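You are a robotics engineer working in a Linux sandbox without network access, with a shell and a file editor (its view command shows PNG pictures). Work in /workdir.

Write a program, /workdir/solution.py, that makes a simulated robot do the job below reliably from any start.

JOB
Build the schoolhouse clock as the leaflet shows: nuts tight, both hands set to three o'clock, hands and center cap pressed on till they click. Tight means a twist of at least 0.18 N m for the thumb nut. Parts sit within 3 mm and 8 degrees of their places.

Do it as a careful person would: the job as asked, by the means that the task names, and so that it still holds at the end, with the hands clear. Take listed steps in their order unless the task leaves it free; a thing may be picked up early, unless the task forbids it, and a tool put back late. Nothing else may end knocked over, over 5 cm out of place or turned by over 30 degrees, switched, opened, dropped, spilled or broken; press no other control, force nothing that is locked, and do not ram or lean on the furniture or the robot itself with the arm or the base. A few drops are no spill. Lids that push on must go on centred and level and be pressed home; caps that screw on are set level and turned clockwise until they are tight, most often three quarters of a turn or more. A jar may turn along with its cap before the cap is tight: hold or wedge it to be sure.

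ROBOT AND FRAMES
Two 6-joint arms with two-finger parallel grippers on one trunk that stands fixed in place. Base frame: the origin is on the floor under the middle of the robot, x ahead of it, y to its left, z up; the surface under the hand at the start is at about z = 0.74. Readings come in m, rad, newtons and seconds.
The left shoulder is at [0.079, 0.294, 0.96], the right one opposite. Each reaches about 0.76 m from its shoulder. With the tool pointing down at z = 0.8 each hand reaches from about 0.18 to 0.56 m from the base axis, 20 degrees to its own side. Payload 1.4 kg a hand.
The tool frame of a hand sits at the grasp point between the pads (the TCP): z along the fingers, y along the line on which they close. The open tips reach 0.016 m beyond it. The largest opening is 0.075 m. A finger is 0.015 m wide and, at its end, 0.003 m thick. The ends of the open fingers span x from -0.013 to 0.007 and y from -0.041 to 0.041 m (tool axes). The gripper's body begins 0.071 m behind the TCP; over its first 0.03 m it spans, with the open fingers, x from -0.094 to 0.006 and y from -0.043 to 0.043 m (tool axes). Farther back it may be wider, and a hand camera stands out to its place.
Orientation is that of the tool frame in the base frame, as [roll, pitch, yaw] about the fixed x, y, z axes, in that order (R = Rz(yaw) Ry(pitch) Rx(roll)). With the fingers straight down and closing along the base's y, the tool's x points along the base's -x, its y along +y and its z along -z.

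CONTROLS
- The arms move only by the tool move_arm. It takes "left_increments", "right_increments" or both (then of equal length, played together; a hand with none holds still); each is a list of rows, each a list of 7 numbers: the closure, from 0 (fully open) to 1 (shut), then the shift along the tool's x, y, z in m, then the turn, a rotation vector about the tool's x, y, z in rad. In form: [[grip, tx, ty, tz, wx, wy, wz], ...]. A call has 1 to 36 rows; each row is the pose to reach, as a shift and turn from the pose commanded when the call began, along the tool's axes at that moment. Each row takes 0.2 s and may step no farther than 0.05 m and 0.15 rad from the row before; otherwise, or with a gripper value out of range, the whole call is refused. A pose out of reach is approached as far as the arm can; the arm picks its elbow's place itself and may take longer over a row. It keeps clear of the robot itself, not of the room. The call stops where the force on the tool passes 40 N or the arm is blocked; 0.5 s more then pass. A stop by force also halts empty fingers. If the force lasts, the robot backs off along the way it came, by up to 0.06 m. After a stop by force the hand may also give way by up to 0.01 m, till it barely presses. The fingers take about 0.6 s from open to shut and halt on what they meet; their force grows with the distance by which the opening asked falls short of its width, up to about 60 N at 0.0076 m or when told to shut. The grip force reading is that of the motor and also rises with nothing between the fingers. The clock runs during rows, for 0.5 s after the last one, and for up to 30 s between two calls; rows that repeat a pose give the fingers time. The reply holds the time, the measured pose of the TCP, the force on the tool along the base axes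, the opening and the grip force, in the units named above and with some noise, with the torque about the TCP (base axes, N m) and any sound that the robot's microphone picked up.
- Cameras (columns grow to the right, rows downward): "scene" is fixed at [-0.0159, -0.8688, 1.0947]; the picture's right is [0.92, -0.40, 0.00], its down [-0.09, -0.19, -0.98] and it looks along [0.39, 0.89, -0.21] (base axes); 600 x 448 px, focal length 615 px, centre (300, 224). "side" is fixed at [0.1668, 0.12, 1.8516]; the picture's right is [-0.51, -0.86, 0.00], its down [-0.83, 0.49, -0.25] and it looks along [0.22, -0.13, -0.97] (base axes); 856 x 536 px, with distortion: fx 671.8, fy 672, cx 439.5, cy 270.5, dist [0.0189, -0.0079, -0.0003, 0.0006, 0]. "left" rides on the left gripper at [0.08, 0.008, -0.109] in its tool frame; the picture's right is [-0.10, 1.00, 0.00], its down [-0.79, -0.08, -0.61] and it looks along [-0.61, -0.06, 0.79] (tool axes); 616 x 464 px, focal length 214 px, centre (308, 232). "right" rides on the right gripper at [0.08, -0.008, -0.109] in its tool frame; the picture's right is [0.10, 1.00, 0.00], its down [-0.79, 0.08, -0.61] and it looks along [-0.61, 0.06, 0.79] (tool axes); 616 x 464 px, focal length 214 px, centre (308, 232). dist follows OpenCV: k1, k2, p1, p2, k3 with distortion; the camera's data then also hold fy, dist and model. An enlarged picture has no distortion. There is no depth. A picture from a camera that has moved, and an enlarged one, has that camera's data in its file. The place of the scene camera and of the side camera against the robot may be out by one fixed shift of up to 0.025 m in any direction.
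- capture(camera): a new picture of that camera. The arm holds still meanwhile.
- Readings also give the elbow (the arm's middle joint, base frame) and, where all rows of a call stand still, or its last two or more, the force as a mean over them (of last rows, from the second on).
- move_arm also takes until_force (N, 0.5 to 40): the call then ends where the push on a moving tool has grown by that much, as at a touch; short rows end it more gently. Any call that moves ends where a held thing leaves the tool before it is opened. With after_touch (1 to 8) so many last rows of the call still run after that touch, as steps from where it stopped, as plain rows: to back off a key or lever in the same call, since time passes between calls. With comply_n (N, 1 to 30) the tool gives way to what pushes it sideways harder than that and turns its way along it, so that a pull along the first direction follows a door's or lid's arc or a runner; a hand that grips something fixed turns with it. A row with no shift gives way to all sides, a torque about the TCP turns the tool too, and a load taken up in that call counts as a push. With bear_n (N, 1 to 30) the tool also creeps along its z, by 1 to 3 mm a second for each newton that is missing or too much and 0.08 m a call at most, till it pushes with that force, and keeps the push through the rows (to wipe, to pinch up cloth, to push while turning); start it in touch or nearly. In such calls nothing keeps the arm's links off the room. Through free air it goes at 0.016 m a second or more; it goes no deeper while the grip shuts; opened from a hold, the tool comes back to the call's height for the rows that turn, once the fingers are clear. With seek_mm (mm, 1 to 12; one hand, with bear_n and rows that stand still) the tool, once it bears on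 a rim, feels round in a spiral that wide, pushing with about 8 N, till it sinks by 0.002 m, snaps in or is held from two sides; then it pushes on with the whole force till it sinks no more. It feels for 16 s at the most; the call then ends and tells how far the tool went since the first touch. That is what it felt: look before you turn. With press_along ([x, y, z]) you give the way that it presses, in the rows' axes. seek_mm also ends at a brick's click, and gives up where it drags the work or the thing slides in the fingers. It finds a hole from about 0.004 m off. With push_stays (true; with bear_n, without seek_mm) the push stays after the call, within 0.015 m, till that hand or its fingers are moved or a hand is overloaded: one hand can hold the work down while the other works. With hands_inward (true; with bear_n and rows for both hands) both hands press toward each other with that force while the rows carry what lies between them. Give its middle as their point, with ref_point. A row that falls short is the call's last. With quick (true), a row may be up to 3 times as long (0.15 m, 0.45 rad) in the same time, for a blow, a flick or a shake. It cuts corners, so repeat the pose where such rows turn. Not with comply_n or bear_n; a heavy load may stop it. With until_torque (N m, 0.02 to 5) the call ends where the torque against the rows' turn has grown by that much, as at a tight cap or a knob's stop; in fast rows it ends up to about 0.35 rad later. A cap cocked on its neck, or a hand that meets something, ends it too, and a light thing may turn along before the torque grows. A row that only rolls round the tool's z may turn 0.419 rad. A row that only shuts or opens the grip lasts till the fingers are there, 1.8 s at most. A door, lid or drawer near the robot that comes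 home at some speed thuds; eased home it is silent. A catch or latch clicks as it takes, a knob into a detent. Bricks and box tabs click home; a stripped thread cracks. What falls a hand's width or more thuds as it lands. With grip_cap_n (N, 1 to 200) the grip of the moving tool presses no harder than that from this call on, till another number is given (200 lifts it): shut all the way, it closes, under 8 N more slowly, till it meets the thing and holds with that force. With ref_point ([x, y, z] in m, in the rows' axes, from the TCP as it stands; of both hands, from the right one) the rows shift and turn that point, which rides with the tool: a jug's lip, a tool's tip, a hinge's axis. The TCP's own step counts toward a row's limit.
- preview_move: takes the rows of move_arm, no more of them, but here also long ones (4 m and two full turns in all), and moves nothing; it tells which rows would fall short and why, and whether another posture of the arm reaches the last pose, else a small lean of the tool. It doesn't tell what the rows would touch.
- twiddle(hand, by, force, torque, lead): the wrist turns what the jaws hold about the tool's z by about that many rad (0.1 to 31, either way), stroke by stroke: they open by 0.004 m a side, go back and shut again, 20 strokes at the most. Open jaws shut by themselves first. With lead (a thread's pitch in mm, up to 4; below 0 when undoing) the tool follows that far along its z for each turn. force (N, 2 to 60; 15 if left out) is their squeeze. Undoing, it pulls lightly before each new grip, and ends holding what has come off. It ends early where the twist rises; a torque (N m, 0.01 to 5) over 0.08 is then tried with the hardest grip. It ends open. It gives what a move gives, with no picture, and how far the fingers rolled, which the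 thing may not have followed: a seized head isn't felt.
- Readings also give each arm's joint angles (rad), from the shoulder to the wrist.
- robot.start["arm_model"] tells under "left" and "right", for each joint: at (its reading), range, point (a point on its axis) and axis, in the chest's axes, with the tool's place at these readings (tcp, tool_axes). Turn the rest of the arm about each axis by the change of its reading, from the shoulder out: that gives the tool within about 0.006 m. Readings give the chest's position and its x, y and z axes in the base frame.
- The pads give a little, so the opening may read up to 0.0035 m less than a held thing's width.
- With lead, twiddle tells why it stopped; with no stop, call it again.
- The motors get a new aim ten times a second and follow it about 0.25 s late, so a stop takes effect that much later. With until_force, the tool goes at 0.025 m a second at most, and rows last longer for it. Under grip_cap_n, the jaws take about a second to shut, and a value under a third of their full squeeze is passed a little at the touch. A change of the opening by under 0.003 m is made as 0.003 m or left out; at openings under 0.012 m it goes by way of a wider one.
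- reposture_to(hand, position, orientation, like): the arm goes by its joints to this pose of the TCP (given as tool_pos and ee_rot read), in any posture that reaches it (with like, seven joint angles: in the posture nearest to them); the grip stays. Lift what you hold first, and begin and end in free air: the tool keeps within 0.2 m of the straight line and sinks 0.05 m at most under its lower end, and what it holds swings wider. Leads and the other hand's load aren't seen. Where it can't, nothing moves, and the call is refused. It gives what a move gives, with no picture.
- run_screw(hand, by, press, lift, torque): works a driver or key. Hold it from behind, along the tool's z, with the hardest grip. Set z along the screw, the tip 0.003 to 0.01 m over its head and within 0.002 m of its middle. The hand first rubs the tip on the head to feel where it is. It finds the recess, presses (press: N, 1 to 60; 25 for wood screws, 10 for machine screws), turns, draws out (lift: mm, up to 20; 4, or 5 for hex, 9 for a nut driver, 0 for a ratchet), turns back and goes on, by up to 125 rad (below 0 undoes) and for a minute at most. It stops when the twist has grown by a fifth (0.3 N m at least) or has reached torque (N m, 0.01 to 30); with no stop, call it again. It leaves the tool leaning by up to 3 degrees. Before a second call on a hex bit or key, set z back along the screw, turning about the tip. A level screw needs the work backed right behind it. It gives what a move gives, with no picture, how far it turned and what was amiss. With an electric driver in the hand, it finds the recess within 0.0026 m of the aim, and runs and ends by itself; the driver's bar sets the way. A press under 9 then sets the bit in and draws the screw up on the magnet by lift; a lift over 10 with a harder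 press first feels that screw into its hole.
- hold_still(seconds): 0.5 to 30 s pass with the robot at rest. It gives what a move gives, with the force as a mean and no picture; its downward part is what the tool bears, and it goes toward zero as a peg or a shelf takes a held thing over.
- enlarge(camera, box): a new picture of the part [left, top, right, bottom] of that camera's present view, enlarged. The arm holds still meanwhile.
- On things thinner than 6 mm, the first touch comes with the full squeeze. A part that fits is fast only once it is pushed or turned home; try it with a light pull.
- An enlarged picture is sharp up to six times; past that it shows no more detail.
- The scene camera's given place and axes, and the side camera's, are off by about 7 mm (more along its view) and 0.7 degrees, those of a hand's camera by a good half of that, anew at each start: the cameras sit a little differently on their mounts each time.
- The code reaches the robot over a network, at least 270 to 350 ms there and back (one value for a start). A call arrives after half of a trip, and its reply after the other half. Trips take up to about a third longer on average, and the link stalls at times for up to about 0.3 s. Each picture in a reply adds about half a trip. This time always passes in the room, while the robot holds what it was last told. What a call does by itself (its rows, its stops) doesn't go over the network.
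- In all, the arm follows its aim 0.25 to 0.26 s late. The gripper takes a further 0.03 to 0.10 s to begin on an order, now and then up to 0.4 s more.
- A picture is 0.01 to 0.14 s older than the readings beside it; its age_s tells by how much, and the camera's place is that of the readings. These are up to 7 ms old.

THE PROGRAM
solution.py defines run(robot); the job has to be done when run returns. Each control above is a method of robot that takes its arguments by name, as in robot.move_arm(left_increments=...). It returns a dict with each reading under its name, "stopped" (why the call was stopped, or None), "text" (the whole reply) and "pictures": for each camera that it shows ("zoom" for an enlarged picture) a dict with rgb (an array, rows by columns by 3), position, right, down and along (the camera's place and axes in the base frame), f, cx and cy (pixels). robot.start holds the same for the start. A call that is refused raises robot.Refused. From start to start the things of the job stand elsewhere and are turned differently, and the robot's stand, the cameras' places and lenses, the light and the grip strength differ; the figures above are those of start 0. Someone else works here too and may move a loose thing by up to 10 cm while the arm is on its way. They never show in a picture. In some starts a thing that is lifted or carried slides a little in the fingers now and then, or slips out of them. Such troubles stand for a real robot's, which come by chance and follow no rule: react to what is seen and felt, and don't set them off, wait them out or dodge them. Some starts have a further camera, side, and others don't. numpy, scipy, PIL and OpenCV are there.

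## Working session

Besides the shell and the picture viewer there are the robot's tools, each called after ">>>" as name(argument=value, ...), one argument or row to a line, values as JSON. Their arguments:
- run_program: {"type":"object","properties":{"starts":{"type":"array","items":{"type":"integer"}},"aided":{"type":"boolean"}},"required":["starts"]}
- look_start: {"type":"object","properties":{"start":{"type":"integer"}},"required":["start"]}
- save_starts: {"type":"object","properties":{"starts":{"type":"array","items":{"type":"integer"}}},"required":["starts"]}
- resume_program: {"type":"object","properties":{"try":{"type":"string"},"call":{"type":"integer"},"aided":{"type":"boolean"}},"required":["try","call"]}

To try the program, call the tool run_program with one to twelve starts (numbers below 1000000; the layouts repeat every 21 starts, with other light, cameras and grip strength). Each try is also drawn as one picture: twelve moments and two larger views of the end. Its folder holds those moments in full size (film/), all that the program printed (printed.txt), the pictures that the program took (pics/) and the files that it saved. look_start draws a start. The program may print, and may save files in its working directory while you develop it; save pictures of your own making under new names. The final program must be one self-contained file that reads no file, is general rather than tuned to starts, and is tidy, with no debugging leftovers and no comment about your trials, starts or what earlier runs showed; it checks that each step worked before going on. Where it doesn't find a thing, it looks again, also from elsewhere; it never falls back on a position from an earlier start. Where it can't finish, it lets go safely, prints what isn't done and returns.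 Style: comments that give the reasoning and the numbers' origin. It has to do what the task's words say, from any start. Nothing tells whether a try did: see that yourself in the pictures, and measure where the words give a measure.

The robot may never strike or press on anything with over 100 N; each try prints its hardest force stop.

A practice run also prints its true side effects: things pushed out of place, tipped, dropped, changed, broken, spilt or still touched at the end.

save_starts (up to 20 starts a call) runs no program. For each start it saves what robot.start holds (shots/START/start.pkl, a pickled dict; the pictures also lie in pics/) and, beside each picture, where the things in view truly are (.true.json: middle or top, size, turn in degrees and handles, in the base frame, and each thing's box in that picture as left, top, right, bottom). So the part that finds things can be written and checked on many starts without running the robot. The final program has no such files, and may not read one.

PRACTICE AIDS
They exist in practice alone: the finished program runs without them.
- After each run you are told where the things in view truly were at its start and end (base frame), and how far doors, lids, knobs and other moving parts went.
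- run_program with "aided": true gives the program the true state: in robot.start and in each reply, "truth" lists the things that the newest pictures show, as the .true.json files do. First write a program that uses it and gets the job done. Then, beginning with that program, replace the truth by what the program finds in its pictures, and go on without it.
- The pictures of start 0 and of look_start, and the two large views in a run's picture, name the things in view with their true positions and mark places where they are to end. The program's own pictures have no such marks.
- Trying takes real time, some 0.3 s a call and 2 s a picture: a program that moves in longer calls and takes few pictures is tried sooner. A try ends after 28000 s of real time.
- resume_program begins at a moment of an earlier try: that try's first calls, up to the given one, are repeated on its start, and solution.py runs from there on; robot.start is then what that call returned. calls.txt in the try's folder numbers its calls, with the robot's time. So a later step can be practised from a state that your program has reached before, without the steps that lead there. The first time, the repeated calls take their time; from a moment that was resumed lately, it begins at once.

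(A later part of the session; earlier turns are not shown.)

```bash
cd /workdir; cat src/d_arm.py src/f_room.py; cat dev/tools.py
```

```text
# --------------------------------------------------------------------- arm

TABLE = 0.74
# Friction makes each joint trail its aim by this much (rad), as small moves to
# and fro show; the shoulder's grows by 0.028 for each metre of the hand's lever.
SLACK = np.array([5, 4, 8, 6.5, 3.5, 6.5]) * 1e-3
# N m per rad by which a joint is held off its aim, from pushes on the table.
STIFFNESS = np.array([80, 80, 80, 10, 10, 10])
# What the motors' readings miss: six joint offsets (rad), then the bending
# (rad per m of lever under the hand's weight) of joints two to five.
FLAWS = np.array([0, -0.02, 0, 0, 0, 0, 0.025, 0.01, 0.12, 0.06])
FLAWS_SIGMA = np.array([0.015, 0.02, 0.03, 0.04, 0.04, 0.05, 0.03, 0.05, 0.06, 0.08])
HAND_CENTRE = np.array([-0.04, 0, -0.12])
FULL_OPENING = 0.075
HOME = (0.16, 0, 0.26)     # radius, tilt and height of a waiting hand


def camera_pose(picture):
    axes = np.array([picture["right"], picture["down"], picture["along"]], float).T
    return pose(Rotation.from_matrix(axes).as_matrix(), picture["position"])


def view_of(picture, T):
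    return View(np.asarray(picture["rgb"], np.float32), picture["f"],
                (picture["cx"] - 0.5, picture["cy"] - 0.5), T)


def between(A, B, step=0.03, turn=0.12):
    """Evenly spaced poses on the straight way from A (left out) to B."""
    way = twist(inv(A) @ B)
    n = max(1, int(np.ceil(max(norm(way[:3]) / step, norm(way[3:]) / turn))))
    return [A @ untwist(way * k / n) for k in range(1, n + 1)]


class Arm:
    """One arm.  Poses passed in are true ones; aims and readings are the motors'."""

    def __init__(self, robot, side):
        self.robot, self.side = robot, side
        self.base = np.array([0.06, 0.3 if side == "left" else -0.3, 0.96])
        self.partner = None        # the other arm
        self.home = outlook(self, 0.35, *HOME)      # where it waits
        self.flaws = FLAWS.copy()
        self.sag = np.zeros(6)     # by how much the joints rest short of their aim here
        self.opening = FULL_OPENING
        self.load = None           # the part in the fingers
        self.held = None           # its pose in the tool frame
        self.grasp = None          # the tool's pose on it, as that was planned
        self.snaps = 0             # how many clicks have been heard
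        self.astray = False        # after a stop, the robot's aim is not known exactly
        self.note(robot.start)
        self.aim = self.reading
        self.mount = inv(self.reading) @ camera_pose(robot.start["pictures"][side])
        self.balance = white_balance(robot.start["pictures"][side]["rgb"])

    def call(self, control, **arguments):
        try:
            reply = getattr(self.robot, control)(**arguments)
        except self.robot.Refused as refusal:
            raise Trouble(f"{control} was refused: {refusal}") from refusal
        self.snaps += "snap" in reply["text"]
        return reply

    def note(self, reply):
        self.reply = reply
        self.reading = pose(Rotation.from_euler("xyz", reply[self.side + "_ee_rot"]).as_matrix(),
                            reply[self.side + "_tool_pos"])
        self.width = reply[self.side + "_gripper_width"]

    def joints(self, T):
        return inverse(self.base, T)[0]

    def joint_room(self, T):
        """How far (rad) the joints are from their ends at true pose(s) T."""
        q = self.joints(T) - self.flaws[:6]
        return np.minimum(q - LOWEST, HIGHEST - q).min(-1)

    def azimuth(self, point):
        return np.arctan2(point[1] - self.base[1], point[0] - self.base[0])

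    def levers(self, q):
        """How far (m) the hand's weight hangs out from joints two to five."""
        elbow = q[1] + q[2] - np.pi / 2
        pitch = elbow + q[3] - np.pi / 2
        hand = (apply(forward(self.base, q), HAND_CENTRE) - self.base) @ about(2, q[0])
        joints = np.cumsum([0.02, UPPER_ARM * np.sin(q[1]), (about(1, elbow) @ FOREARM)[0]])
        return np.r_[hand[0] - joints, -hand[1] * np.cos(pitch)]

    def errors(self, q, flaws):
        return flaws[:6] + np.r_[0, flaws[6:] * self.levers(q), 0]

    def actual(self, reading):
        q = self.joints(reading)
        return forward(self.base, q + self.errors(q, self.flaws))

    def nominal(self, T):
        """What the motors read when the tool truly is at T."""
        q = true = self.joints(T)
        for _ in range(3):
            q = true - self.errors(q, self.flaws)
        return forward(self.base, q)

    @property
    def tool(self):
        return self.actual(self.reading)

    def play(self, aims, opening=None, **options):
        """Run through the aims, in as few calls as the limits on rows allow."""
        if opening is not None:
            self.opening = opening
        grip = float(np.clip(1 - self.opening / FULL_OPENING, 0, 1))
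        turn = 0.40 if options.get("quick") else 0.14
        steps = []
        for T in aims:
            steps += between(steps[-1] if steps else self.aim, T, 0.045, turn)
        while steps:
            rows = [np.zeros(6)]
            for T in steps[:36]:
                row = twist(inv(self.aim) @ T)
                if norm(row[3:] - rows[-1][3:]) > np.pi:         # past half a turn
                    row[3:] *= 1 - 2 * np.pi / norm(row[3:])
                if norm(row[3:] - rows[-1][3:]) > 1.06 * turn or norm(row[3:]) > 4.2:
                    break
                rows.append(row)
            steps = steps[len(rows) - 1:]
            self.note(self.call("move_arm", **options, **{
                self.side + "_increments": [[grip, *map(float, row)] for row in rows[1:]]}))
            record("play", self, options, rows[1:])  #dev
            short = re.search(r"out of reach[^\n]*?row (\d+)", self.reply["text"])
            if self.reply["stopped"]:      # the robot then aims both arms where they are
                for arm in (self, self.partner):
                    arm.note(self.reply)
                    arm.aim, arm.astray = arm.reading, True
                raise Trouble(f"the {self.side} arm was stopped: {self.reply['stopped']}")
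            self.aim = self.aim @ untwist(rows[int(short.group(1)) - 1 if short else -1])
            if short:
                self.astray = True
                raise Trouble(f"the {self.side} arm fell short")

    def reset_aim(self):
        """Rows are steps from the robot's last aim; this is the one call that sets it outright."""
        self.aim = self.reading
        self.note(self.call(
            "reposture_to", hand=self.side, position=self.reply[self.side + "_tool_pos"],
            orientation=self.reply[self.side + "_ee_rot"], like=self.reply[self.side + "_joint angles"]))
        self.astray = False

    def route(self, stops, pace=1.0):
        """Aims by way of these poses: evenly by the joints, the height on straight lines."""
        aims = [self.aim]
        for B in map(self.nominal, stops):
            A = aims[-1]
            a, b = self.joints(A), self.joints(B)
            n = 2 + int(max(norm(B[:3, 3] - A[:3, 3]) / 0.03, norm(b - a) / 0.12) / pace)
            for t in (1 - np.cos(np.arange(1, n + 1) * np.pi / n)) / 2:
                T = forward(self.base, a + t * (b - a))
                T[2, 3] = A[2, 3] + t * (B[2, 3] - A[2, 3])
                aims.append(forward(self.base, np.clip(self.joints(T), LOWEST + 0.01, HIGHEST - 0.01)))
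        return aims[1:]

    def travel(self, stops, opening=None, pace=1.0):
        """Go through free air by way of these poses."""
        self.play(self.route(stops, pace), opening)
        self.sag = np.zeros(6)
        if norm((self.aim - self.reading)[:3, 3]) > 0.035:      # it trails by 0.02 at most
            self.astray = True
            raise Trouble(f"the {self.side} arm did not arrive")

    def bend(self, q, push):
        """How far beyond q the joints must aim to push down with this force."""
        z = [forward(self.base, q + d)[2, 3] for d in np.eye(7, 6) * 1e-5]
        return -push * (np.array(z[:6]) - z[6]) / 1e-5 / STIFFNESS

    def follow(self, poses, opening=None, push=0.0, **options):
        """Run through true poses, each joint led by its slack so that none lags.

        push (N, one for all poses or one each) is kept up after the last pose.
        """
        q = np.array([self.joints(self.nominal(T)) for T in poses])
        q = q + [self.bend(a, n) for a, n in zip(q, np.broadcast_to(push, len(q)))]
        steps = np.diff(q, axis=0, prepend=[self.joints(self.reading)])
        slack = SLACK + (0, 0.028 * self.levers(q[-1])[0], 0, 0, 0, 0)
        lead = slack * np.tanh(steps / (0.3 * max(0.1, 1 / len(q)) * slack))
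        self.play([forward(self.base, a + self.sag) for a in np.vstack([q + lead, q[-1:]])],
                  opening, **options)

    def glide(self, T, step=0.01):
        """Go straight to T."""
        self.follow(between(self.tool, T, step))

    def settle(self, T, step=0.01):
        """Glide through free air; half of the miss is taken for sag, the rest for chance."""
        self.glide(T, step)
        self.sag = self.sag + 0.5 * (self.joints(self.nominal(T)) - self.joints(self.reading))

    def ease(self):
        """Stop pushing."""
        self.play(between(self.aim, self.reading, 0.012))

    def above(self, T, height):
        """The pose this much over T, drawn in or leaning where the arm needs that."""
        T = shift(z=height) @ T
        while inverse(self.base, T)[1] < 0.012:
            T = shift(*about(2, self.azimuth(T[:3, 3])) @ (-0.003, 0, 0)) @ T
        q = self.joints(T)
        q[3] = min(q[3], HIGHEST[3] + self.flaws[3] - 0.07)
        return forward(self.base, q)

    def rise(self, height):
        self.glide(self.above(self.tool, height), 0.012)

    def holds(self, part):
        return abs(self.width - GRIPS[part.name][0] * MM) < 0.005

    def tool_for(self, T):
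        """The tool pose that brings the load to T; a round one need not be turned for it."""
        if self.load is None or self.load.name in ROUND:
            T = T @ spin(yaw_of(self.grasp @ self.held))
        return T @ inv(self.held)

    def set_fingers(self, opening):
        self.play([self.aim], opening)

    def look(self, points=None, margin=1.25):
        """A picture of the hand's camera, enlarged round the points if any are given."""
        T = self.tool @ self.mount
        if points is None:
            reply, name = self.call("capture", camera=self.side), self.side
        else:
            whole = view_of(self.robot.start["pictures"][self.side], T)
            size = np.array([whole.width, whole.height])
            uv = whole.pixels(points)
            half = size / 2 * np.clip((np.ptp(uv, axis=0) / size).max() * margin, 1 / 6, 1)
            middle = np.clip((uv.min(0) + uv.max(0)) / 2, half, size - half)
            box = [int(x) for x in np.r_[middle - half, middle + half]]
            reply, name = self.call("enlarge", camera=self.side, box=box), "zoom"
        view = view_of(reply["pictures"][name], T)
        view.rgb = view.rgb * self.balance
        view.hide(finger_shape(self.width), self.tool)
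        return view


# -------------------------------------------------------------------- room
# The table is mapped on a grid.  Nothing is known about things that are not
# of the kit, except that the bare table does not show where they stand.

CELL = 0.003
GRID_CORNER = np.array([-0.09, -0.72])
GRID = GRID_CORNER + CELL * np.indices((340, 480)).transpose(1, 2, 0)
LEVELS = np.array([3, 8.5, 12, 16, 23, 31, 38, 47, 62, 80, 100, 130, 160, 200, 250]) * MM


def cell(points):
    index = np.round((np.asarray(points)[..., :2] - GRID_CORNER) / CELL).astype(int)
    index = np.clip(index, 0, np.array(GRID.shape[:2]) - 1)
    return index[..., 0], index[..., 1]


def distance_to(mask):
    return CELL * cv2.distanceTransform((~mask).astype(np.uint8), cv2.DIST_L2, 5).clip(0, 999)


def heights_of(pieces):
    """A map of how high above the table these convex pieces stand."""
    heights = np.zeros(GRID.shape[:2], np.float32)
    for piece in sorted(pieces, key=lambda piece: piece[:, 2].max()):
        paint(heights, ((piece[:, :2] - GRID_CORNER) / CELL)[:, ::-1], piece[:, 2].max() - TABLE)
    return heights


def bare_pixels(view, near):
    """Where the picture has the colour that the table has round a point.

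    Shadows keep the ratios of the colours.  The table is bluer than the wall
    and the paper, so the bluer of the grey pixels give its tint.
    """
    tint, cast, green = tints(view.rgb)
    ground = view.on_plane(np.indices(tint.shape)[::-1].transpose(1, 2, 0), TABLE)
    grey = (np.abs(tint) < 0.35) & (np.abs(cast) < 0.12) & (green > 4.2) & (view.hidden == 0)
    sample = grey & (norm(ground - near, axis=2) < 0.22)
    if sample.sum() < 1500:
        return None
    tint -= np.percentile(tint[sample], 65)
    return ((tint > -0.045) & (tint < 0.11) & (np.abs(cast - np.median(cast[sample])) < 0.06)
            & (green > np.median(green[sample]) - 0.65))


class Room:
    """The bare table, its near edge, the walls at its ends, and foreign things."""

    def __init__(self, views, kit, near):
        """kit lists (shape, pose) of the parts as they lay when the views were taken."""
        ground = np.dstack([GRID, np.full(GRID.shape[:2], TABLE)])
        votes = np.zeros((2,) + GRID.shape[:2])
        for view in views:
            bare = bare_pixels(view, near)
            if bare is None:
                continue
            uv = view.pixels(ground)
            u, v = np.clip(uv, 0, (view.width - 1, view.height - 1)).astype(int).transpose(2, 0, 1)
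            covered = sum(view.labels(shape, T) > 0 for shape, T in kit)
            seen = view.inside(uv) & (view.hidden[v, u] == 0) & (covered[v, u] == 0)
            weight = seen / norm(ground - view.T[:3, 3], axis=2) ** 2
            votes += weight * bare[v, u], weight
        under_kit = heights_of([piece for shape, T in kit for piece, _ in moved(shape, T)]) > 0
        bare = (votes[0] > 0.4 * votes[1]) | (distance_to(under_kit) < 0.012)
        # Specks of either kind are noise: the smallest thing here is 17 mm wide.
        bare = ndimage.binary_opening(ndimage.binary_closing(bare, iterations=2), iterations=4)
        regions, _ = ndimage.label(bare)
        self.bare = np.isin(regions, regions[under_kit & bare])

        # The near edge is the side, facing the robot, along which most table lies.
        points, best = GRID[self.bare], 0
        for angle in np.arange(-60, 61) * DEG:
            depth = points @ (np.cos(angle), np.sin(angle))
            edge = np.percentile(depth, 1)
            count = (depth < edge + 0.03).sum()
            if count > best:
                best, self.axes, self.edge = count, about(2, angle)[:2, :2], edge
        # Where the table ends to the left or right, a wall has to be expected.
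        across = points @ self.axes[:, 1]
        self.ends = np.percentile(across, (0.3, 99.7))
        # A foreign thing may be taller the wider it is: the leaflet rises by 1.6 to 1.
        foreign = ~self.bare & (GRID @ self.axes[:, 0] > self.edge + 0.015)
        self.heights = foreign * np.clip(1.6 * distance_to(self.bare), 0.02, LEVELS[-1])

    def surrounds(self, name, T):
        """Whether there is table round this place; the leaflet's drawings have none."""
        return self.bare[cell(apply(T, circle(2 * extent(name) / MM + 40, 0)))].mean() > 0.25

    def off_walls(self, points):
        across = points[..., :2] @ self.axes[:, 1]
        return np.minimum(across - self.ends[0], self.ends[1] - across)


def hand_balls(opening):
    """Centres (tool frame) and radii of balls that enclose a hand.

    The farther from the fingertips, the less sure is a ball's place, so 3 % of
    that distance are added to its radius.
    """
    half = opening / MM / 2
    balls = [(x, side * (half + y), z, radius)
             for xs, y, z, radius in (((-3.5, 4), 1.5, 13.5, 2.5), ((-10, 2), 2.5, 2, 4.5),
                                      ((-22, -10, 1), 4, -10, 6), ((-34, -17, -1), 8, -30, 8),
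                                      ((-80, -55, -30, -6), 12, -58, 13))
             for x in xs for side in (-1, 1)]
    balls += [(x, y, -85, 17) for x in (-78, -44, -9) for y in (-46, -15, 15, 46)]
    balls += [(x, y, -115, 21) for x in (25, 58, 88) for y in (-8, 8)]       # camera
    balls += [(-44, 0, -145, 50), (-44, 0, -195, 55), (-44, 0, -240, 52)]    # wrist
    balls = np.array(balls) * MM
    return balls[:, :3], balls[:, 3] + 0.03 * norm(balls[:, :3] - (0, 0, TIP_Z), axis=1)


def carried(T, points):
    """Points of the tool frame in the base frame, for an array of tool poses."""
    return points @ np.swapaxes(T[..., :3, :3], -1, -2) + T[..., None, :3, 3]


def off_platform(points):
    """Distance from the block that the arms stand on, with the robot's own margin."""
    return np.hypot(np.maximum(points[..., 0] - 0.15, 0), np.maximum(points[..., 2] - 0.895, 0))


class Obstacles:
    """The room, these convex pieces, and for each arm the rest of the robot."""

    def __init__(self, room, pieces, robot):
        self.room, self.robot = room, robot
        heights = np.maximum(room.heights, heights_of(pieces))
        self.maps = np.dstack([distance_to(heights > low) for low in np.r_[MM, LEVELS[:-1]]])

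    def distance(self, arm, points):
        above = np.maximum(points[..., 2:] - TABLE - LEVELS, 0)
        centres, radii = self.robot[arm]
        return np.minimum.reduce([
            np.hypot(self.maps[cell(points)], above).min(-1),
            off_platform(points), self.room.off_walls(points),
            (cdist(points.reshape(-1, 3), centres) - radii).min(1).reshape(points.shape[:-1])])

    def clearance(self, arm, T, opening):
        """Free room (m) round the hand at tool pose(s) T; only its tips may near the table."""
        centres, radii = hand_balls(opening)
        points = carried(T, centres)
        over_table = (points[..., 2] - TABLE - radii)[..., centres[:, 2] < -0.02].min(-1)
        return np.minimum((self.distance(arm, points) - radii).min(-1), over_table)
import pickle, time, os
np.set_printoptions(precision=2,suppress=True,linewidth=190)
_LOG=open('log.txt','a') if os.path.basename(os.getcwd())!='workdir' else None
NOW=[0.0]
def log(*a):
    s='%6.1f '%NOW[0]+' '.join(('%.3g'%x if isinstance(x,(float,np.floating)) else str(x)) for x in a)
    if _LOG: _LOG.write(s+'\n'); _LOG.flush()
    else: print(s)
_PLAY=open('play.txt','a') if _LOG else None
_CMD={}
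def record(kind,arm,options,rows):
    r=arm.reply; NOW[0]=r['time_s']; n=len(rows)
    st=arm.robot.start
    C=_CMD.get(arm.side,pose(Rotation.from_euler('xyz',st[arm.side+'_ee_rot']).as_matrix(),st[arm.side+'_tool_pos']))
    cs=np.array([C@untwist(x) for x in rows]); _CMD[arm.side]=cs[-1]
    import sys as _s
    who=[]; f=_s._getframe(2)
    while f and len(who)<4: who.append(f.f_code.co_name); f=f.f_back
    with open('cmd.pk','ab') as fh: pickle.dump((NOW[0],arm.side,who,arm.joints(cs),arm.joints(arm.reading),r[arm.side+'_joint angles'] if arm.side+'_joint angles' in r else None,r[arm.side+'_ft_force'],r[arm.side+'_wrist_torque']),fh)
    _PLAY.write('%6.1f %s %s n=%d %s | %s\n'%(r['time_s'],kind,arm.side,n,options,r['text'].replace('\n',' ; '))); _PLAY.flush()
def said(r):
    skip=('time_s','left_','right_','chest','left joints','right joints')
    return ' ; '.join(l for l in r['text'].split('\n') if l.strip() and not l.startswith(skip))
def mm(T): return np.r_[T[:3,3]*1e3,np.degrees(rotvec(T[:3,:3]))]
_N=[0]
def draw(view,*things):
    im=np.clip(view.rgb,0,255).astype(np.uint8).copy()
    for shape,T in things:
        P,n,m=outline(view,shape,T)
        for u,v in view.pixels(apply(T,P)).round().astype(int): im[v:v+2,u:u+2]=(255,0,255)
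    return np.ascontiguousarray(im[...,::-1])
def snap(tag,view,*things):
    _N[0]+=1
    jpg=cv2.imencode('.jpg',np.clip(view.rgb,0,255).astype(np.uint8)[...,::-1],[cv2.IMWRITE_JPEG_QUALITY,96,cv2.IMWRITE_JPEG_SAMPLING_FACTOR,cv2.IMWRITE_JPEG_SAMPLING_FACTOR_444])[1]
    named=[(next((k for k,v in SHAPES.items() if v is shape),shape),T) for shape,T in things]
    pickle.dump((jpg,view.f,view.centre,view.T,cv2.imencode('.png',view.hidden)[1],named),open('s%04d_%03d_%s.pk'%(NOW[0],_N[0],tag.replace(' ','')),'wb'))
def unsnap(path):
    jpg,f,c,T,h,named=pickle.load(open(path,'rb'))
    v=View(cv2.imdecode(jpg,1)[...,::-1].astype(np.float32),f,c,T); v.hidden=cv2.imdecode(h,0)
    return v,[(SHAPES[s] if isinstance(s,str) else s,T) for s,T in named]
def sheet(ims,cols=3,w=460,out='/workdir/tmp/m.png'):
    T=[]
    for label,im in ims:
        im=cv2.resize(im,(w,w*464//616),interpolation=cv2.INTER_AREA); cv2.putText(im,label,(3,14),0,.45,(0,255,255),1); T.append(im)
    T+=[T[0]*0]*(-len(T)%cols)
    cv2.imwrite(out,np.vstack([np.hstack(T[i:i+cols]) for i in range(0,len(T),cols)]))
NAMES={'back':'clock back','minute gear':'minute gear','double gear':'double gear','hour gear':'hour gear','dial':'clock dial','nut':'thumb nut','hour hand':'short hour hand','minute hand':'long minute hand','cap':'center cap'}
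OFFS={'back':(0,20.5),'dial':(0,19.5),'hour hand':(12.5,0),'minute hand':(0,23.5)}
def truths(r,name):
    out=[]
    for t in r['truth']:
        if t['name']==NAMES[name]:
            T=pose(about(2,np.radians(t.get('yaw',0))),[*t['centre'][:2],t['foot_top_z'][0]])@shift(*(-MM*np.array(OFFS.get(name,(0,0)))))
            out.append(T@spin(np.pi/2) if name=='minute hand' else T)
    return out
class Counted:
    def __init__(s,robot): s._r=robot; s.start=robot.start; s.calls=0; s.Refused=robot.Refused
    def __getattr__(s,k):
        f=getattr(s._r,k)
        def g(*a,**kw):
            s.calls+=1; return f(*a,**kw)
        return g
def checkpoint(job,k):
    ix=lambda p: None if p is None else job.parts.index(p)
    views=[(v.rgb.astype(np.uint8),v.f,v.centre,v.T,v.hidden) for v in getattr(job,'views',[])] if k==-1 else []
    pickle.dump(dict(arms=[{n:(ix(v) if n=='load' else v) for n,v in a.__dict__.items() if n not in('robot','reply','partner')} for a in job.arms],
      parts=[{n:v for n,v in p.__dict__.items() if n!='shape'} for p in job.parts],room=job.room.__dict__,station=job.station,axle=job.axle,views=views,
      pictures={c:{n:(v if n!='rgb' else np.asarray(v,np.uint8)) for n,v in job.arms[0].robot.start['pictures'][c].items()} for c in('left','right')}),open('cp%d.pkl'%k,'wb'))
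    log('=====',k,'calls',getattr(job.arms[0].robot,'calls',0),'cpu',time.process_time())
def restore(robot,path):
    S=pickle.load(open(path,'rb')); robot=Counted(robot); robot.start=dict(robot.start,pictures=S['pictures']); job=Job(robot)
    for a,d in zip(job.arms,S['arms']):
        a.__dict__.update(d); a.load=None if d['load'] is None else job.parts[d['load']]
    for p,d in zip(job.parts,S['parts']): p.__dict__.update(d)
    job.room=Room.__new__(Room); job.room.__dict__.update(S['room']); job.station=S['station']; job.axle=S['axle']
    return job
```

```bash
cd /workdir; cat src/h_plan.py src/e_sight.py
```

```text
# ---------------------------------------------------------------- planning
# Efforts are arrays over arm, yaw of the grasp on the part, and tilt.  0 is
# comfortable, 1 is at the edge of what works, and infinity is impossible.

YAWS = np.arange(24) * np.pi / 12
TILTS = np.array([0, 0.2, 0.4, 0.55, 0.7, 0.8])    # beyond, the camera meets the table
TURNED = (np.arange(24)[:, None] + np.arange(24)) % 24
STAGING = 1.2          # the effort of setting a part down on the way
AWKWARD = 2.0          # and that of a grasp from which on it is better to drag the part first
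# The width (mm) of what the fingers grip, and their tips' height on the part:
# the back's long pin, the gears' tubes and pinion, the dial's ring, the hubs.
GRIPS = {"back": (6, 28), "minute gear": (12, 20), "double gear": (14, 7.5),
         "hour gear": (21, 9), "dial": (50, 6), "nut": (25, 3), "hour hand": (27, 2.5),
         "minute hand": (20, 2.5), "cap": (17, 2.5)}
# Each part's place on the back (mm), its turn there (None if it is round), and
# the heights at which it hovers, meets what it goes on, and ends.
SEATS = {
    "minute gear": ((0, 0), None, 75, LONG_PIN_TOP, PLATE_TOP),
    "double gear": (SHORT_PIN, None, 68, SHORT_PIN_TOP, PLATE_TOP),
    "hour gear": ((0, 0), None, 75, 46.1, 14.7),
    "dial": ((0, 0), 0, 75, STUD_TOP, POST_TOP),
    "nut": (None, None, 50, STUD_TOP, POST_TOP + DIAL_TOP),
    "hour hand": ((0, 0), 0, 78, 45, 37.3),
    "minute hand": ((0, 0), np.pi / 2, 78, 54.1, 46.2),
    "cap": ((0, 0), None, 78, LONG_PIN_TOP, 55),
}
# What clicks on, and the opening at which the fingertips stand on its rim.
PRESSED = {"hour hand": 0.0195, "minute hand": 0.0115, "cap": 0.0}
ROUND = [name for name, seat in SEATS.items() if seat[1] is None]
# Where a fingertip rests on a part to drag it: how far before its axis, and how
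# high (mm).  The minute gear would topple.
TOUCHES = {"back": (50, PLATE_TOP), "dial": (45, DIAL_TOP), "double gear": (16, 6),
           "hour gear": (19, 6), "nut": (2, 10), "hour hand": (0, 3), "minute hand": (0, 6),
           "cap": (0, 10.4)}
CLOCK_RADIUS = 0.115
HOLD_PUSH = 18         # N; with 16 N the clock stood 0.33 N m before it slid
TIGHT = 0.33           # N m as read; the task's 0.18, the wrist's friction and noise
STROKE = 1.8           # a nut is turned from this roll to its opposite
NUT_OPENING = 0.042


def grasp(name, yaw, tilt):
    """The tool's pose in the part's frame.

    A leaning finger reaches lowest with its front corner, so the more it
    leans, the nearer that corner is brought to the part's axis.
    """
    R, tilt = tool_axes(yaw, tilt), np.asarray(tilt, float)[..., None]
    ahead = 0.0055 * np.minimum(tilt / 0.7, 1)
    height = GRIPS[name][1] * MM + (0.0065 - ahead) * np.sin(tilt)
    return pose(R, height * (0, 0, 1) - ahead * R[..., 0] - TIP_Z * R[..., 2])


def opening_for(name):
    return GRIPS[name][0] * MM + 0.018


def headroom(name):
    """How far the fingers must rise from their grasp to pass over the part."""
    return corners(SHAPES[name], np.eye(4))[:, 2].max() - GRIPS[name][1] * MM + 0.014


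def strain(margin):
    """Effort from a margin that is 0 at the limit and 1 where it is ample."""
    return np.where(margin < 0, np.inf, np.maximum(1 - margin, 0) ** 2)


def effort(arm, T, opening, obstacles, rise):
    """Of working at tool pose(s) T, and of coming down to there from rise above."""
    both = np.stack([T, shift(z=rise) @ T])
    total = (strain((inverse(arm.base, both)[1].min(0) - 0.012) / 0.025)
             + strain((arm.joint_room(both).min(0) - 0.08) / 0.2))
    able = np.isfinite(total)
    total[able] += strain((obstacles.clearance(arm, T[able], opening) - 0.002) / 0.012)
    return total


def chain(first, second):
    """Efforts by arm, yaw, turn and tilt of one grasp used at two places."""
    return first[:, :, None] + second[:, TURNED]


def least(efforts):
    return np.unravel_index(np.argmin(efforts), efforts.shape)


def touch_poses(points, azimuth, swings, tilts, rolls, opening=0.0):
    """Leaning tool poses whose lowest fingertip corner is at one of the points."""
    swing, tilt, roll = np.meshgrid(swings, tilts, rolls)
    R = (tool_axes(azimuth + swing, tilt) @ about(2, roll)).reshape(-1, 3, 3)
    corner = np.c_[np.clip(-5 * R[:, 2, :2], -1, 1) * (0.006, 0.003 + opening / 2),
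                   np.full(len(R), TIP_Z)]
    return pose(R, points[:, None] - np.einsum("nij,nj->ni", R, corner)).reshape(-1, 4, 4)


def hold_points():
    """Spots on the dial's face, off its ring, that do not tip it off the posts."""
    grid = (np.indices((19, 19)).reshape(2, -1).T - 9) * 7.0
    posts = np.array(POSTS, np.float32)
    inside = np.array([cv2.pointPolygonTest(posts, tuple(p), True) > 9 for p in grid])
    grid = grid[inside & (norm(grid, axis=1) > 36) & (cdist(grid, posts).min(1) > 23)]
    return np.c_[grid, np.full(len(grid), POST_TOP + DIAL_TOP)] * MM


def stroke_poses(arm, tips, rolls):
    """The tool upright over a nut, with the fingertips at the point tips."""
    return pose(tool_axes(arm.azimuth(tips) + np.asarray(rolls) + arm.flaws[5]), tips + (0, 0, TIP_Z))


class Planner(Bench):
    """Chooses where the clock is built, and by which arm and grasp a part gets there."""

    def __init__(self, robot):
        super().__init__(robot)
        self.station = None
        self.shunned = []      # (arm, tool pose) of grasps that have failed

    def bad_marks(self, arm, T):
        """Extra effort for tool pose(s) like those that have failed."""
        return sum(1.5 * (norm(T[..., :3, 3] - failed[:3, 3], axis=-1) < 0.02)
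                   * (norm(T[..., :3, :3] - failed[:3, :3], axis=(-1, -2)) < 0.45)
                   for whose, failed in self.shunned if whose is arm)

    def efforts(self, name, T, obstacles, rise):
        """Of all grasps of a part at pose T."""
        tools = T @ grasp(name, YAWS[:, None], TILTS + np.zeros((24, 1)))
        return np.array([effort(arm, tools, opening_for(name), obstacles, rise) + 0.3 * TILTS
                         + 0.05 * np.minimum(arm.joints(tools)[..., 5] ** 2, 4)
                         + self.bad_marks(arm, tools) for arm in self.arms])

    def graspable(self, name):
        """A clock hand is gripped across its stem."""
        return np.where(name.endswith("hand") & (np.abs(np.cos(YAWS)) < 0.8), np.inf, 0)[:, None]

    def pick_efforts(self, part, obstacles=None):
        # Of the part itself only the back's studs can be in the way.
        obstacles = obstacles or self.obstacles(
            [] if part is self.back else [part],
            part.pose[:3, 3] if part is self.back else None, True)
        return self.graspable(part.name) + self.efforts(part.name, part.pose, obstacles,
                                                        headroom(part.name) + 0.01)

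    def seat_efforts(self, name, clock, place=(0, 0), obstacles=None):
        """Of fitting a part on the clock; what is pressed on needs an upright tool."""
        own, turn, hover, _, final = SEATS[name]
        T = on_table(clock) @ shift(*np.r_[own or place, final + 6] * MM) @ spin(turn or 0)
        obstacles = obstacles or self.obstacles(axis=T[:3, 3], resting=True)
        total = self.efforts(name, T, obstacles, (hover - final - 6) * MM) + 2 * TILTS ** 2
        if name in PRESSED:
            total[..., 1:] = np.inf
        return total

    def free_spots(self, part, R, towards):
        """Places off the station with room for a part, the handiest first.

        Yields the pose there with rotation R, and an effort for each further turn.
        """
        taken = ~self.room.bare | (heights_of(
            [piece for other, T in self.placed() if other is not part
             for piece, _ in moved(other.shape, T)]) > 0)
        if part is not self.back:
            taken |= norm(GRID - self.station, axis=2) < CLOCK_RADIUS
        free, spots = distance_to(taken), GRID[::4, ::4].reshape(-1, 2)
        reach = cdist(spots, [arm.base[:2] for arm in self.arms]).min(1)
        able = (free[cell(spots)] > 0.015) & (reach < 0.62)
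        spots, reach = spots[able], reach[able]
        outline = corners(part.shape, np.eye(4))
        outline = outline[hull(outline[:, :2])]
        outline = np.vstack([outline + t * (np.roll(outline, 1, 0) - outline)
                             for t in np.arange(0, 1, 0.125)])[::1 + len(outline) // 8]
        turned = carried(pose(R @ about(2, YAWS)), outline)[..., :2]
        room = free[cell(spots[:, None, None] + turned)].min(2)
        score = (np.minimum(room.max(1), 0.03) - 0.5 * np.maximum(reach - 0.44, 0)
                 - 0.05 * norm(spots - towards[:2], axis=1))
        tried = [(np.inf, np.inf)]
        for k in np.argsort(-score):
            if room[k].max() > 0.008 and len(tried) <= 70 and cdist([spots[k]], tried).min() > 0.03:
                tried.append(spots[k])
                yield pose(R, np.r_[spots[k], TABLE]), 0.5 * strain((room[k] - 0.008) / 0.012)

    def plan_staging(self, part, picks, seats):
        """The best place at which to set a part down on its way to the clock.

        Gives the effort of the whole way, and the first move: arm, yaw, tilt, pose.
        """
        name, best = part.name, (np.inf, None)
        obstacles = self.obstacles([part], resting=True)
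        if name in ROUND:
            seats = np.broadcast_to(seats.min(1, keepdims=True), seats.shape)
        for T, cramped in self.free_spots(part, part.pose[:3, :3], self.station):
            there = self.efforts(name, T, obstacles, headroom(name) + 0.01)
            onward = chain(seats + self.graspable(name), there).min((0, 1, 3))
            # Else the arm that seats it shall get it with any grasp, or it shall come nearer.
            regrasp = chain(self.graspable(name) + seats.min((1, 2), keepdims=True), there)
            onward = np.minimum(onward, regrasp.min((0, 1, 3)) + STAGING + 0.8)
            onward = np.minimum(onward, 8 + 10 * norm(T[:2, 3] - self.station))
            total = chain(picks, there) + (onward + cramped)[:, None] + STAGING
            a, yaw, turn, tilt = at = least(total)
            if total[at] < best[0]:
                best = (total[at], (self.arms[a], YAWS[yaw], TILTS[tilt], T @ spin(YAWS[turn])))
        return best

    def plan_drag(self, part):
        """How a fingertip draws a part to where it can be gripped.

        With the camera rolled to the side, the hand can lie nearly flat and
        reaches 8 cm farther than it grips.  Gives the arm, the opening, the
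        tool's pose and the way, or None.
        """
        name, options, best = part.name, [], (np.inf, None)
        if name not in TOUCHES:
            return None
        obstacles = self.obstacles([part], resting=True)
        before, height = np.array(TOUCHES[name]) * MM
        for arm in self.arms:
            azimuth = arm.azimuth(part.pose[:3, 3])
            point = part.pose[:3, 3] + about(2, azimuth) @ (-before, 0, height)
            for opening, tilts in ((0, (0.3, 0.5, 0.7, 0.8, 0.9)), (FULL_OPENING, (1, 1.1, 1.2))):
                T = touch_poses(point[None], azimuth, (-0.25, 0, 0.25), tilts,
                                (-1.85, -1.6, -1.2, 1.2, 1.6, 1.85), opening)
                total = effort(arm, T, opening, obstacles, 0.025) + 1 + T[:, 2, 2]
                total += self.bad_marks(arm, T)
                options += [(total[k], arm, opening, T[k]) for k in np.argsort(total)[:6]]
        ways = about(2, YAWS) @ (1, 0, 0) * np.array([0.045, 0.06, 0.08, 0.1, 0.13])[:, None, None]
        outline, steps = corners(part.shape, part.pose)[::4], np.linspace(0, 1, 9)[1:, None]
        start = obstacles.distance(self.arms[0], outline).min()
        for way in ways.reshape(-1, 3):
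            # The wrist gives way and the finger skids, so the part comes less far.
            T = shift(*way * (0.85 - 0.008 / norm(way))) @ part.pose
            room = obstacles.distance(self.arms[0], outline + (steps * way)[:, None]).min()
            if room < min(0.008, start - 0.001) or not self.room.bare[cell(outline + way)].all():
                continue
            # A finger that leans can pull, but would skid if it pushed.
            drags = [(own + effort(arm, pose(p=steps[1::2] * way) @ tool, opening, obstacles, 0.025).max(),
                      arm, opening, tool, way) for own, arm, opening, tool in options
                     if np.isfinite(own) and way[:2] @ tool[:2, 2] < -0.6 * norm(way) * norm(tool[:2, 2])]
            drag = min(drags + [(np.inf,)], key=lambda option: option[0])
            if drag[0] < best[0]:
                picks = self.efforts(name, T, obstacles, headroom(name) + 0.01) + self.graspable(name)
                total = drag[0] + 3 * norm(way) + min(picks.min(), 6 + 10 * (way @ drag[3][:3, 2]))
                best = min(best, (total, drag[1:]), key=lambda option: option[0])
        log("DRAG?", name, best[0], min(o[0] for o in options))  #dev
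        return best[1]

    def plan_parking(self, arm):
        """Where the arm can set down what it holds; if nowhere else, where it took it."""
        part, obstacles, best = arm.load, self.obstacles(), (np.inf, arm.load.origin)
        for T, cramped in self.free_spots(part, np.eye(3), arm.tool[:3, 3]):
            T = T @ spin(YAWS)
            total = cramped + effort(arm, T @ arm.grasp, opening_for(part.name), obstacles,
                                     headroom(part.name) + 0.01)
            if total.min() < best[0] - 0.2:
                best = (total.min(), T[np.argmin(total)])
        return best[1]

    def plan_station(self):
        """Where one arm reaches the clock upright, the other leaning, and little is in the way."""
        spots = GRID[::3, ::3].reshape(-1, 2)
        near, far = np.sort(cdist(spots, [arm.base[:2] for arm in self.arms]), 1).T
        fixed = self.room.heights > 0
        if self.dial.pose is not None:
            fixed = fixed | (heights_of([corners(self.dial.shape, self.dial.pose)]) > 0)
        total = (3 * strain((0.462 - near) / 0.05) + strain((near - 0.3) / 0.05)
                 + 2 * strain((0.62 - far) / 0.14)
                 + strain((spots @ self.room.axes[:, 0] - self.room.edge - 0.07) / 0.04)
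                 + strain((self.room.off_walls(spots) - 0.16) / 0.05)
                 + strain((distance_to(fixed)[cell(spots)] - CLOCK_RADIUS - 0.003) / 0.02))
        for part in self.parts[2:]:
            total += 0.25 * self.in_the_way(part, spots)
        log("station", spots[np.argmin(total)], total.min(), near[np.argmin(total)], far[np.argmin(total)])  #dev
        if not np.isfinite(total.min()):
            raise Trouble("there is no place within reach to build the clock")
        return spots[np.argmin(total)]

    def in_the_way(self, part, station):
        if part.pose is None:
            return False
        outline = corners(part.shape, part.pose)[::4, :2]
        return cdist(np.atleast_2d(station), outline).min(1) < CLOCK_RADIUS + 0.005

    def plan_hold(self, arm, clock, nut, obstacles):
        """Effort and pose of the hand that holds the dial down, beside the one on the nut."""
        T = touch_poses(apply(clock, hold_points()), arm.azimuth(clock[:3, 3]),
                        (-0.7, -0.35, 0, 0.35, 0.7), (0.5, 0.7, 0.85), (-1.5, -0.8, 0, 0.8, 1.5))
        T = T[norm(T[:, :2, 3] - nut[:2], axis=1) > 0.09]
        # The turning hand fills a body of revolution.
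        centres, radii = hand_balls(NUT_OPENING)
        ring = np.c_[norm(centres[:, :2], axis=1), TIP_Z - centres[:, 2]]
        own, own_radii = hand_balls(0)
        balls = carried(T, own) - nut
        balls = np.stack([norm(balls[..., :2], axis=-1), balls[..., 2]], -1).reshape(-1, 2)
        gap = ((cdist(balls, ring) - radii).min(1).reshape(len(T), -1) - own_radii).min(1)
        total = 2 * strain((gap - 0.015) / 0.03)
        able = np.isfinite(total)
        total[able] += effort(arm, shift(z=0.008) @ T[able], 0, obstacles, 0.03)
        total += self.bad_marks(arm, T)
        # To push, the soft wrist aims far below the dial, and that aim must be allowed too.
        for k in np.argsort(total)[:np.isfinite(total).sum()]:
            q = arm.joints(arm.nominal(T[k]))
            q = q + arm.bend(q, HOLD_PUSH)
            if ((off_platform(apply(forward(arm.base, q), own)) > own_radii + 0.015).all()
                    and (q > LOWEST).all() and (q < HIGHEST).all()):
                self.gap = gap[k]  #dev
                return total[k], T[k]
        return np.inf, None

    def plan_nut(self, posts, turns):
        """Gives effort, the clock's pose, the post, the turning arm and the holder's pose."""
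        best, present = (np.inf,), self.back.pose
        for turn in turns:
            clock = on_table(present)
            if turn:
                clock = pose(about(2, yaw_of(present) + turn), np.r_[self.station, TABLE])
            self.back.pose = clock
            obstacles, self.back.pose = self.obstacles(resting=True), present
            for post in posts:
                tips = apply(clock, np.r_[post, POST_TOP + DIAL_TOP + 3] * MM)
                for arm in self.arms:
                    poses = stroke_poses(arm, tips + (0, 0, 0.016), np.linspace(-1.6, 1.6, 7))
                    total = (effort(arm, poses, NUT_OPENING, obstacles, 0.005).max()
                             + (STAGING + 0.1 * abs(turn) if turn else 0))
                    if total < best[0]:
                        more, hold = self.plan_hold(arm.partner, clock, tips, obstacles)
                        if total + more < best[0]:
                            best = (total + more, clock, post, arm, hold)
                            self.best_gap = self.gap  #dev
        return best


# --------------------------------------------------------------- measuring
# For each part: the material to look for, the number of turns to try in the
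# first match, and its teeth.
LOOKS = {
    "back": ("wood", 24, 0), "dial": ("red", 24, 0),
    "minute gear": ("yellow", 1, 10), "double gear": ("green", 1, 30),
    "hour gear": ("blue", 1, 32), "nut": ("dark", 1, 0),
    "hour hand": ("red", 24, 0), "minute hand": ("blue", 36, 0), "cap": ("yellow", 1, 0),
}
LARGE = ("back", "dial")
REACH = 0.80       # nothing farther from both shoulders can belong to the job


def find_mount(arm):
    """Place the camera against the open fingers, which it always sees; True if done."""
    fingers = finger_shape(arm.width)
    view = arm.look(apply(arm.tool, [(x, y, z) for x in (-0.02, 0.01) for y in (-0.045, 0.045)
                                     for z in (-0.012, TIP_Z)]), 1.25)
    view.hidden[:] = 0
    results = []
    # The given place is least sure along the line of sight.
    for depth in (0, -8, 8):
        T = shift(*view.T[:3, 2] * depth * MM) @ arm.tool
        T, _ = match(view, fingers, T, 0.012, plane=view.T[:3, 2])
        results.append(fit(view, fingers, T, [4 * MM] * 3 + [0.007] * 3, (30, 16, 8, 4, 3)))
    T, share = max(results, key=lambda result: result[1])
    snap("fingers", view, (fingers, T))  #dev
    log("mount", [round(r[1], 2) for r in results], mm(inv(arm.tool) @ T))  #dev
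    if share > 0.8:
        arm.mount = inv(T) @ view.T
    return share > 0.8


def blobs(view, name, level=TABLE):
    """Places where a patch of the part's colour and about its size is seen."""
    shape, material = SHAPES[name], LOOKS[name][0]
    is_material = np.array([False] + [m == material for _, m in shape])
    points = corners(shape, np.eye(4))
    mask = (likeness(material, view.rgb) > 0.5) & (view.hidden == 0)
    _, _, stats, centres = cv2.connectedComponentsWithStats(mask.astype(np.uint8))
    for area, uv in zip(stats[1:, cv2.CC_STAT_AREA], centres[1:]):
        if area < 8:
            continue
        T = shift(*view.on_plane(uv, level + 0.3 * points[:, 2].max())[:2], level)
        if np.hypot(T[0, 3] - 0.06, abs(T[1, 3]) - 0.3) > REACH:
            continue
        box = np.ptp(view.pixels(apply(T, points)), axis=0).prod()
        if 0.03 * box < area < 1.6 * box:
            if 0.35 < area / max(is_material[view.labels(shape, T)].sum(), 1) < 1.75:
                yield T


def place_in(view, name, T, search, sigma, turns=None, shape=None):
    """A part's pose from one picture and a guess; also how well it fits (0..1).

    The guess may be off by search (m) and by these turns (any turn if None).
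    """
    _, steps, teeth = LOOKS[name]
    shape, large = shape or SHAPES[name], name in LARGE
    guesses = [T]
    if turns is None and steps > 1:
        T, score = match(view, shape, T, search, np.arange(steps) * 2 * np.pi / steps)
        if score < 0:
            return T, 0.0
        # A house looks much the same after a quarter turn, so all four are fitted.
        guesses = [T @ spin(k * np.pi / 2) for k in range(4 if large else 1)]
        search, turns = (0.03 if large else 0), (0, -0.1, 0.1)
    results = []
    for T in guesses:
        if search > 5 * MM:
            T, _ = match(view, shape, T, search, turns or (0,))
        T, score = match(view, shape, T, 4 * MM)
        if score < 0.05:
            results.append((T, 0.0))
            continue
        reaches = (30, 20, 12, 8, 4, 3) if large else (12, 8, 4, 3)
        results += [fit(view, shape, T @ spin(k * np.pi / 2 / max(teeth, 1)), sigma, reaches)
                    for k in range(4 if teeth else 1)]
    return max(results, key=lambda result: result[1])


class Calibration:
    """Learns the arms' flaws from how one thing that lies flat on the table looks.

    Every picture tells the camera's height and lean, and since the thing stays
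    where it is, two pictures also tell the rest.
    """

    def __init__(self, arms):
        self.arms = arms
        self.sightings = []

    def add(self, arm, T):
        """T is the pose that the arm has just measured; gives it corrected."""
        seen = inv(arm.tool @ arm.mount) @ T
        self.sightings.append((self.arms.index(arm), arm.joints(arm.reading), seen))
        flaws = least_squares(self.misfit, np.concatenate([a.flaws for a in self.arms]),
                              loss="soft_l1", f_scale=3.0, x_scale=np.tile(FLAWS_SIGMA, 2),
                              max_nfev=20).x
        for a, own in zip(self.arms, flaws.reshape(2, -1)):
            a.flaws = own
        return arm.tool @ arm.mount @ seen

    def misfit(self, flaws):
        flaws, rows = flaws.reshape(2, -1), []
        for k, q, seen in self.sightings:
            arm = self.arms[k]
            T = forward(arm.base, q + arm.errors(q, flaws[k])) @ arm.mount @ seen
            rows.append([T[2, 3] - TABLE, T[0, 2], T[1, 2], T[0, 3], T[1, 3], yaw_of(T)])
        rows = np.array(rows)
        rows[:, 3:] = wrap(rows[:, 3:] - rows[0, 3:])
        rows[:, 3:] -= rows[:, 3:].mean(0)
        return np.r_[((flaws - FLAWS) / FLAWS_SIGMA).ravel(),
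                     (rows / (MM, 0.005, 0.005, MM, MM, 0.005)).ravel()]


def lookout(arm, point, roll=0.0, tilt=0.0, distance=0.15):
    """A tool pose from which the point shows just before the fingertips.

    The tool leans further where the arm would not reach otherwise.
    """
    for tilt in np.arange(tilt, 1.0, 0.05):
        R = tool_axes(arm.azimuth(point), tilt) @ about(2, -roll)
        T = pose(R, np.asarray(point) - R @ (0.03, 0, distance))
        if inverse(arm.base, T)[1] > 0.03:
            break
    return T


def outlook(arm, inward, radius, tilt, height):
    """A tool pose high over the table, swung towards the robot's middle by inward."""
    azimuth = -np.sign(arm.base[1]) * inward
    return pose(tool_axes(azimuth, tilt), np.r_[arm.base[:2], TABLE + height]
                + about(2, azimuth) @ (radius, 0, 0))
```

```bash
cd /workdir; grep -n "PICK minute gear" runs/040_start54/log.txt | head; awk '/PICK minute gear/{f=1} f{print; n++} n>62{exit}' runs/040_start54/log.txt | cut -c1-190; ls runs/040_start54 | grep -i minuteg | head -30
```

```text
81: 175.7 PICK minute gear left 5.5 0
 175.7 PICK minute gear left 5.5 0
 175.7 go left 3 2 [302.53 110.22 825.95  49.98 172.92   0.  ]
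 179.8 locate minute gear 0.986 [302.2  109.48 740.64  -0.11  -0.1   12.11] moved [-0.33 -0.74  0.64]
 182.3 locate minute gear 0.975 [302.06 109.46 742.01  -0.32  -0.4   12.48] moved [-0.13 -0.02  1.37]
 185.3    close in [-0.6   0.22 -0.14]
 186.6 grip minute gear 10.7
 188.0 load minute gear 0.973 0.961 10.7 change [ 0.11 -0.27 -0.19 -0.06 -0.01  0.21] in tool [-0.97 -0.11 36.05]
 188.0 go left 3 1.52 [ 314.31  -34.44  853.9  -114.1  -139.07   -0.2 ]
 192.6 clock 0.883 [314.36 -35.89 742.69  -0.09   0.07  56.04]
 192.6 load minute gear 0.851 0.727 10.7 change [ 1.03 -1.28 -3.   -0.02 -0.06 -0.29] in tool [-2.61 -0.3  39.04]
 196.7    at [1.59 1.45] 66 0 push 0 [-2.6, 3.9, -0.5] 
 196.7 clock 0.88 [314.4  -34.47 742.89  -0.05   0.12  56.23]
 196.7   tipped? 0.844 0.895 [-1.11  1.42  3.51 -1.   -1.53  0.35]
 196.7 load minute gear 0.844 0.846 10.7 change [-0.06  0.06  0.12 -0.03 -0.04  0.02] in tool [-2.53 -0.31 38.92]
 200.3    at [0.22 0.93] 57.6 0 push 2 [-1.2, 1.8, -0.3] 
 200.3 CAUGHT minute gear 1 [0.22 0.93] in tool [ 0.81 -0.51]
 202.0    at [0.35 0.22] 57.2 0 push 0 [0.6, -0.9, 3.4] 
 203.4    at [0.2  0.21] 57.4 0 push 2 [2.4, -2.0, 4.4] 
 204.8    at [0.49 0.71] 57.1 0 push 2 [-0.6, 3.0, 1.7] 
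 206.3    at [0.37 0.69] 57.2 0 push 2 [0.3, -0.4, 3.7] 
 207.8    at [0.4  0.81] 57.1 0 push 2 [0.9, -1.4, 3.7] 
 209.4    at [-0.05  1.32] 57.1 0 push 2 [-1.2, 1.7, 2.9] 
 211.0    at [0.24 0.73] 57.3 0 push 2 [1.9, -1.8, 4.3] 
 212.5    at [0.33 0.81] 57.3 0 push 2 [0.8, 0.2, 2.4] 
 213.9    at [0.72 0.41] 57.5 0 push 2 [0.6, -2.0, 3.8] 
 215.8    at [1.34 1.28] 57.5 0 push 2 [-0.4, -0.3, 4.5] 
 217.4    at [1.57 1.34] 57.5 0 push 2 [1.5, -1.3, 3.7] 
 219.0    at [0.37 2.38] 57.1 0 push 2 [-0.1, 1.7, 3.0] 
 220.9    at [0.96 1.79] 57.5 0 push 2 [0.2, -0.1, 4.1] 
 222.8    at [1.93 0.57] 57.5 0 push 2 [1.3, -1.8, 5.1] 
 224.6    at [2.87 2.01] 57.1 0 push 2 [-1.2, 0.7, 2.7] 
 224.6 TROUBLE the minute gear does not go down
 229.3 go left 1 2 [ 220.  300. 1000.    0.  180.    0.]
 233.4 go right 1 4.79 [ 314.46  -34.39  853.89   63.33 -168.37    0.1 ]
 238.0 clock 0.944 [315.38 -33.2  740.68   0.11  -0.17  56.83]
 239.8 clock 0.946 [316.16 -33.2  741.35   0.22  -0.27  56.66]
 239.8 FITTED minute gear 0.0738 [-7.75 17.29 -3.49  0.    0.01  1.6 ]
 239.8 go right 3 1.55 [ 300.84  -15.25  831.56 -126.95  110.88   -0.8 ]
 245.2 clock 0.919 [316.2  -34.04 741.56   0.06  -0.09  56.56]
 245.2 FITTED minute gear 0.0826 [-7.68 20.37  2.39 -0.    0.01 25.17]
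 245.2 go right 3 1.13 [334.77 -48.64 831.77   8.24 171.77  12.99]
 252.9 clock 0.932 [315.92 -34.83 739.99   0.05  -0.07  56.35]
 252.9 FITTED minute gear 0.0683 [-12.42  13.     0.19   0.01   0.02  -0.04]
 252.9 TROUBLE the minute gear is not on the clock
 257.6 go right 1 15.6 [ 220. -300. 1000.    0.  180.    0.]
 261.1 go left 1 20.7 [274.59 153.19 980.    48.29 156.12  -7.3 ]
 264.7 spot minute gear 0.424 0.0806 [ 324.41 -336.09  740.13    0.     -0.01    6.35]
 264.7 spot minute gear 0.422 0.138 [ 385.06 -264.65  740.09    0.      0.01   13.11]
 264.7 go left 1 70.1 [418.06  80.47 960.    39.76 140.93 -12.3 ]
 268.7 spot minute gear 0.128 0 [384.36   4.25 740.     0.     0.     0.  ]
 268.7 spot minute gear 0.296 0.143 [ 318.62 -332.31  740.14   -0.01   -0.03   18.41]
 268.7 spot minute gear 0.342 0.119 [ 377.01 -259.25  739.64    0.      0.01   25.17]
 268.7 go left 1 67 [ 295.22  252.32 1000.     16.26  162.07   -2.46]
 273.6 spot minute gear 0.298 0 [239.62  27.53 740.     0.     0.     0.  ]
 273.6 spot minute gear 0.342 0.131 [ 307.84 -330.44  740.04    0.     -0.01   17.08]
 273.6 spot minute gear 0.383 0.113 [ 376.22 -256.65  740.02   -0.      0.02   14.58]
 273.6 go left 1 68.8 [403.92 193.61 940.    23.08 152.69  -5.28]
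 277.8 spot minute gear 0.303 0.114 [ 373.69 -259.94  739.7     0.01    0.      4.6 ]
 277.8 go left 1 69.3 [296.88  56.1  910.    63.82 150.96  -9.65]
 281.4 spot minute gear 0.396 0.119 [ 371.45 -271.87  740.05   -0.     -0.01   18.81]
 281.4 spot minute gear 0.378 0.129 [ 305.03 -340.84  740.22   -0.     -0.01   17.91]
 281.4 go left 1 41.6 [270.17 234.99 910.    26.9  177.98   0.  ]
 285.6 spot minute gear 0.336 0.107 [ 321.89 -328.58  739.85    0.01   -0.01   -0.81]
s0070_014_spotminutegear.pk
s0179_053_minutegear.pk
s0182_054_minutegear.pk
s0188_055_minutegear.pk
s0192_057_minutegear.pk
s0196_059_minutegear.pk
s0196_060_minutegear.pk
s0239_063_minutegear.pk
s0245_065_minutegear.pk
s0252_067_minutegear.pk
s0264_068_spotminutegear.pk
s0264_069_spotminutegear.pk
s0268_070_spotminutegear.pk
s0268_071_spotminutegear.pk
s0268_072_spotminutegear.pk
s0273_073_spotminutegear.pk
s0273_074_spotminutegear.pk
s0273_075_spotminutegear.pk
s0277_076_spotminutegear.pk
s0281_077_spotminutegear.pk
s0281_078_spotminutegear.pk
s0285_079_spotminutegear.pk
s0285_080_spotminutegear.pk
s0290_081_spotminutegear.pk
s0297_082_spotminutegear.pk
s0297_083_spotminutegear.pk
s0304_084_spotminutegear.pk
s0304_085_spotminutegear.pk
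s0308_086_spotminutegear.pk
s0308_087_spotminutegear.pk
```

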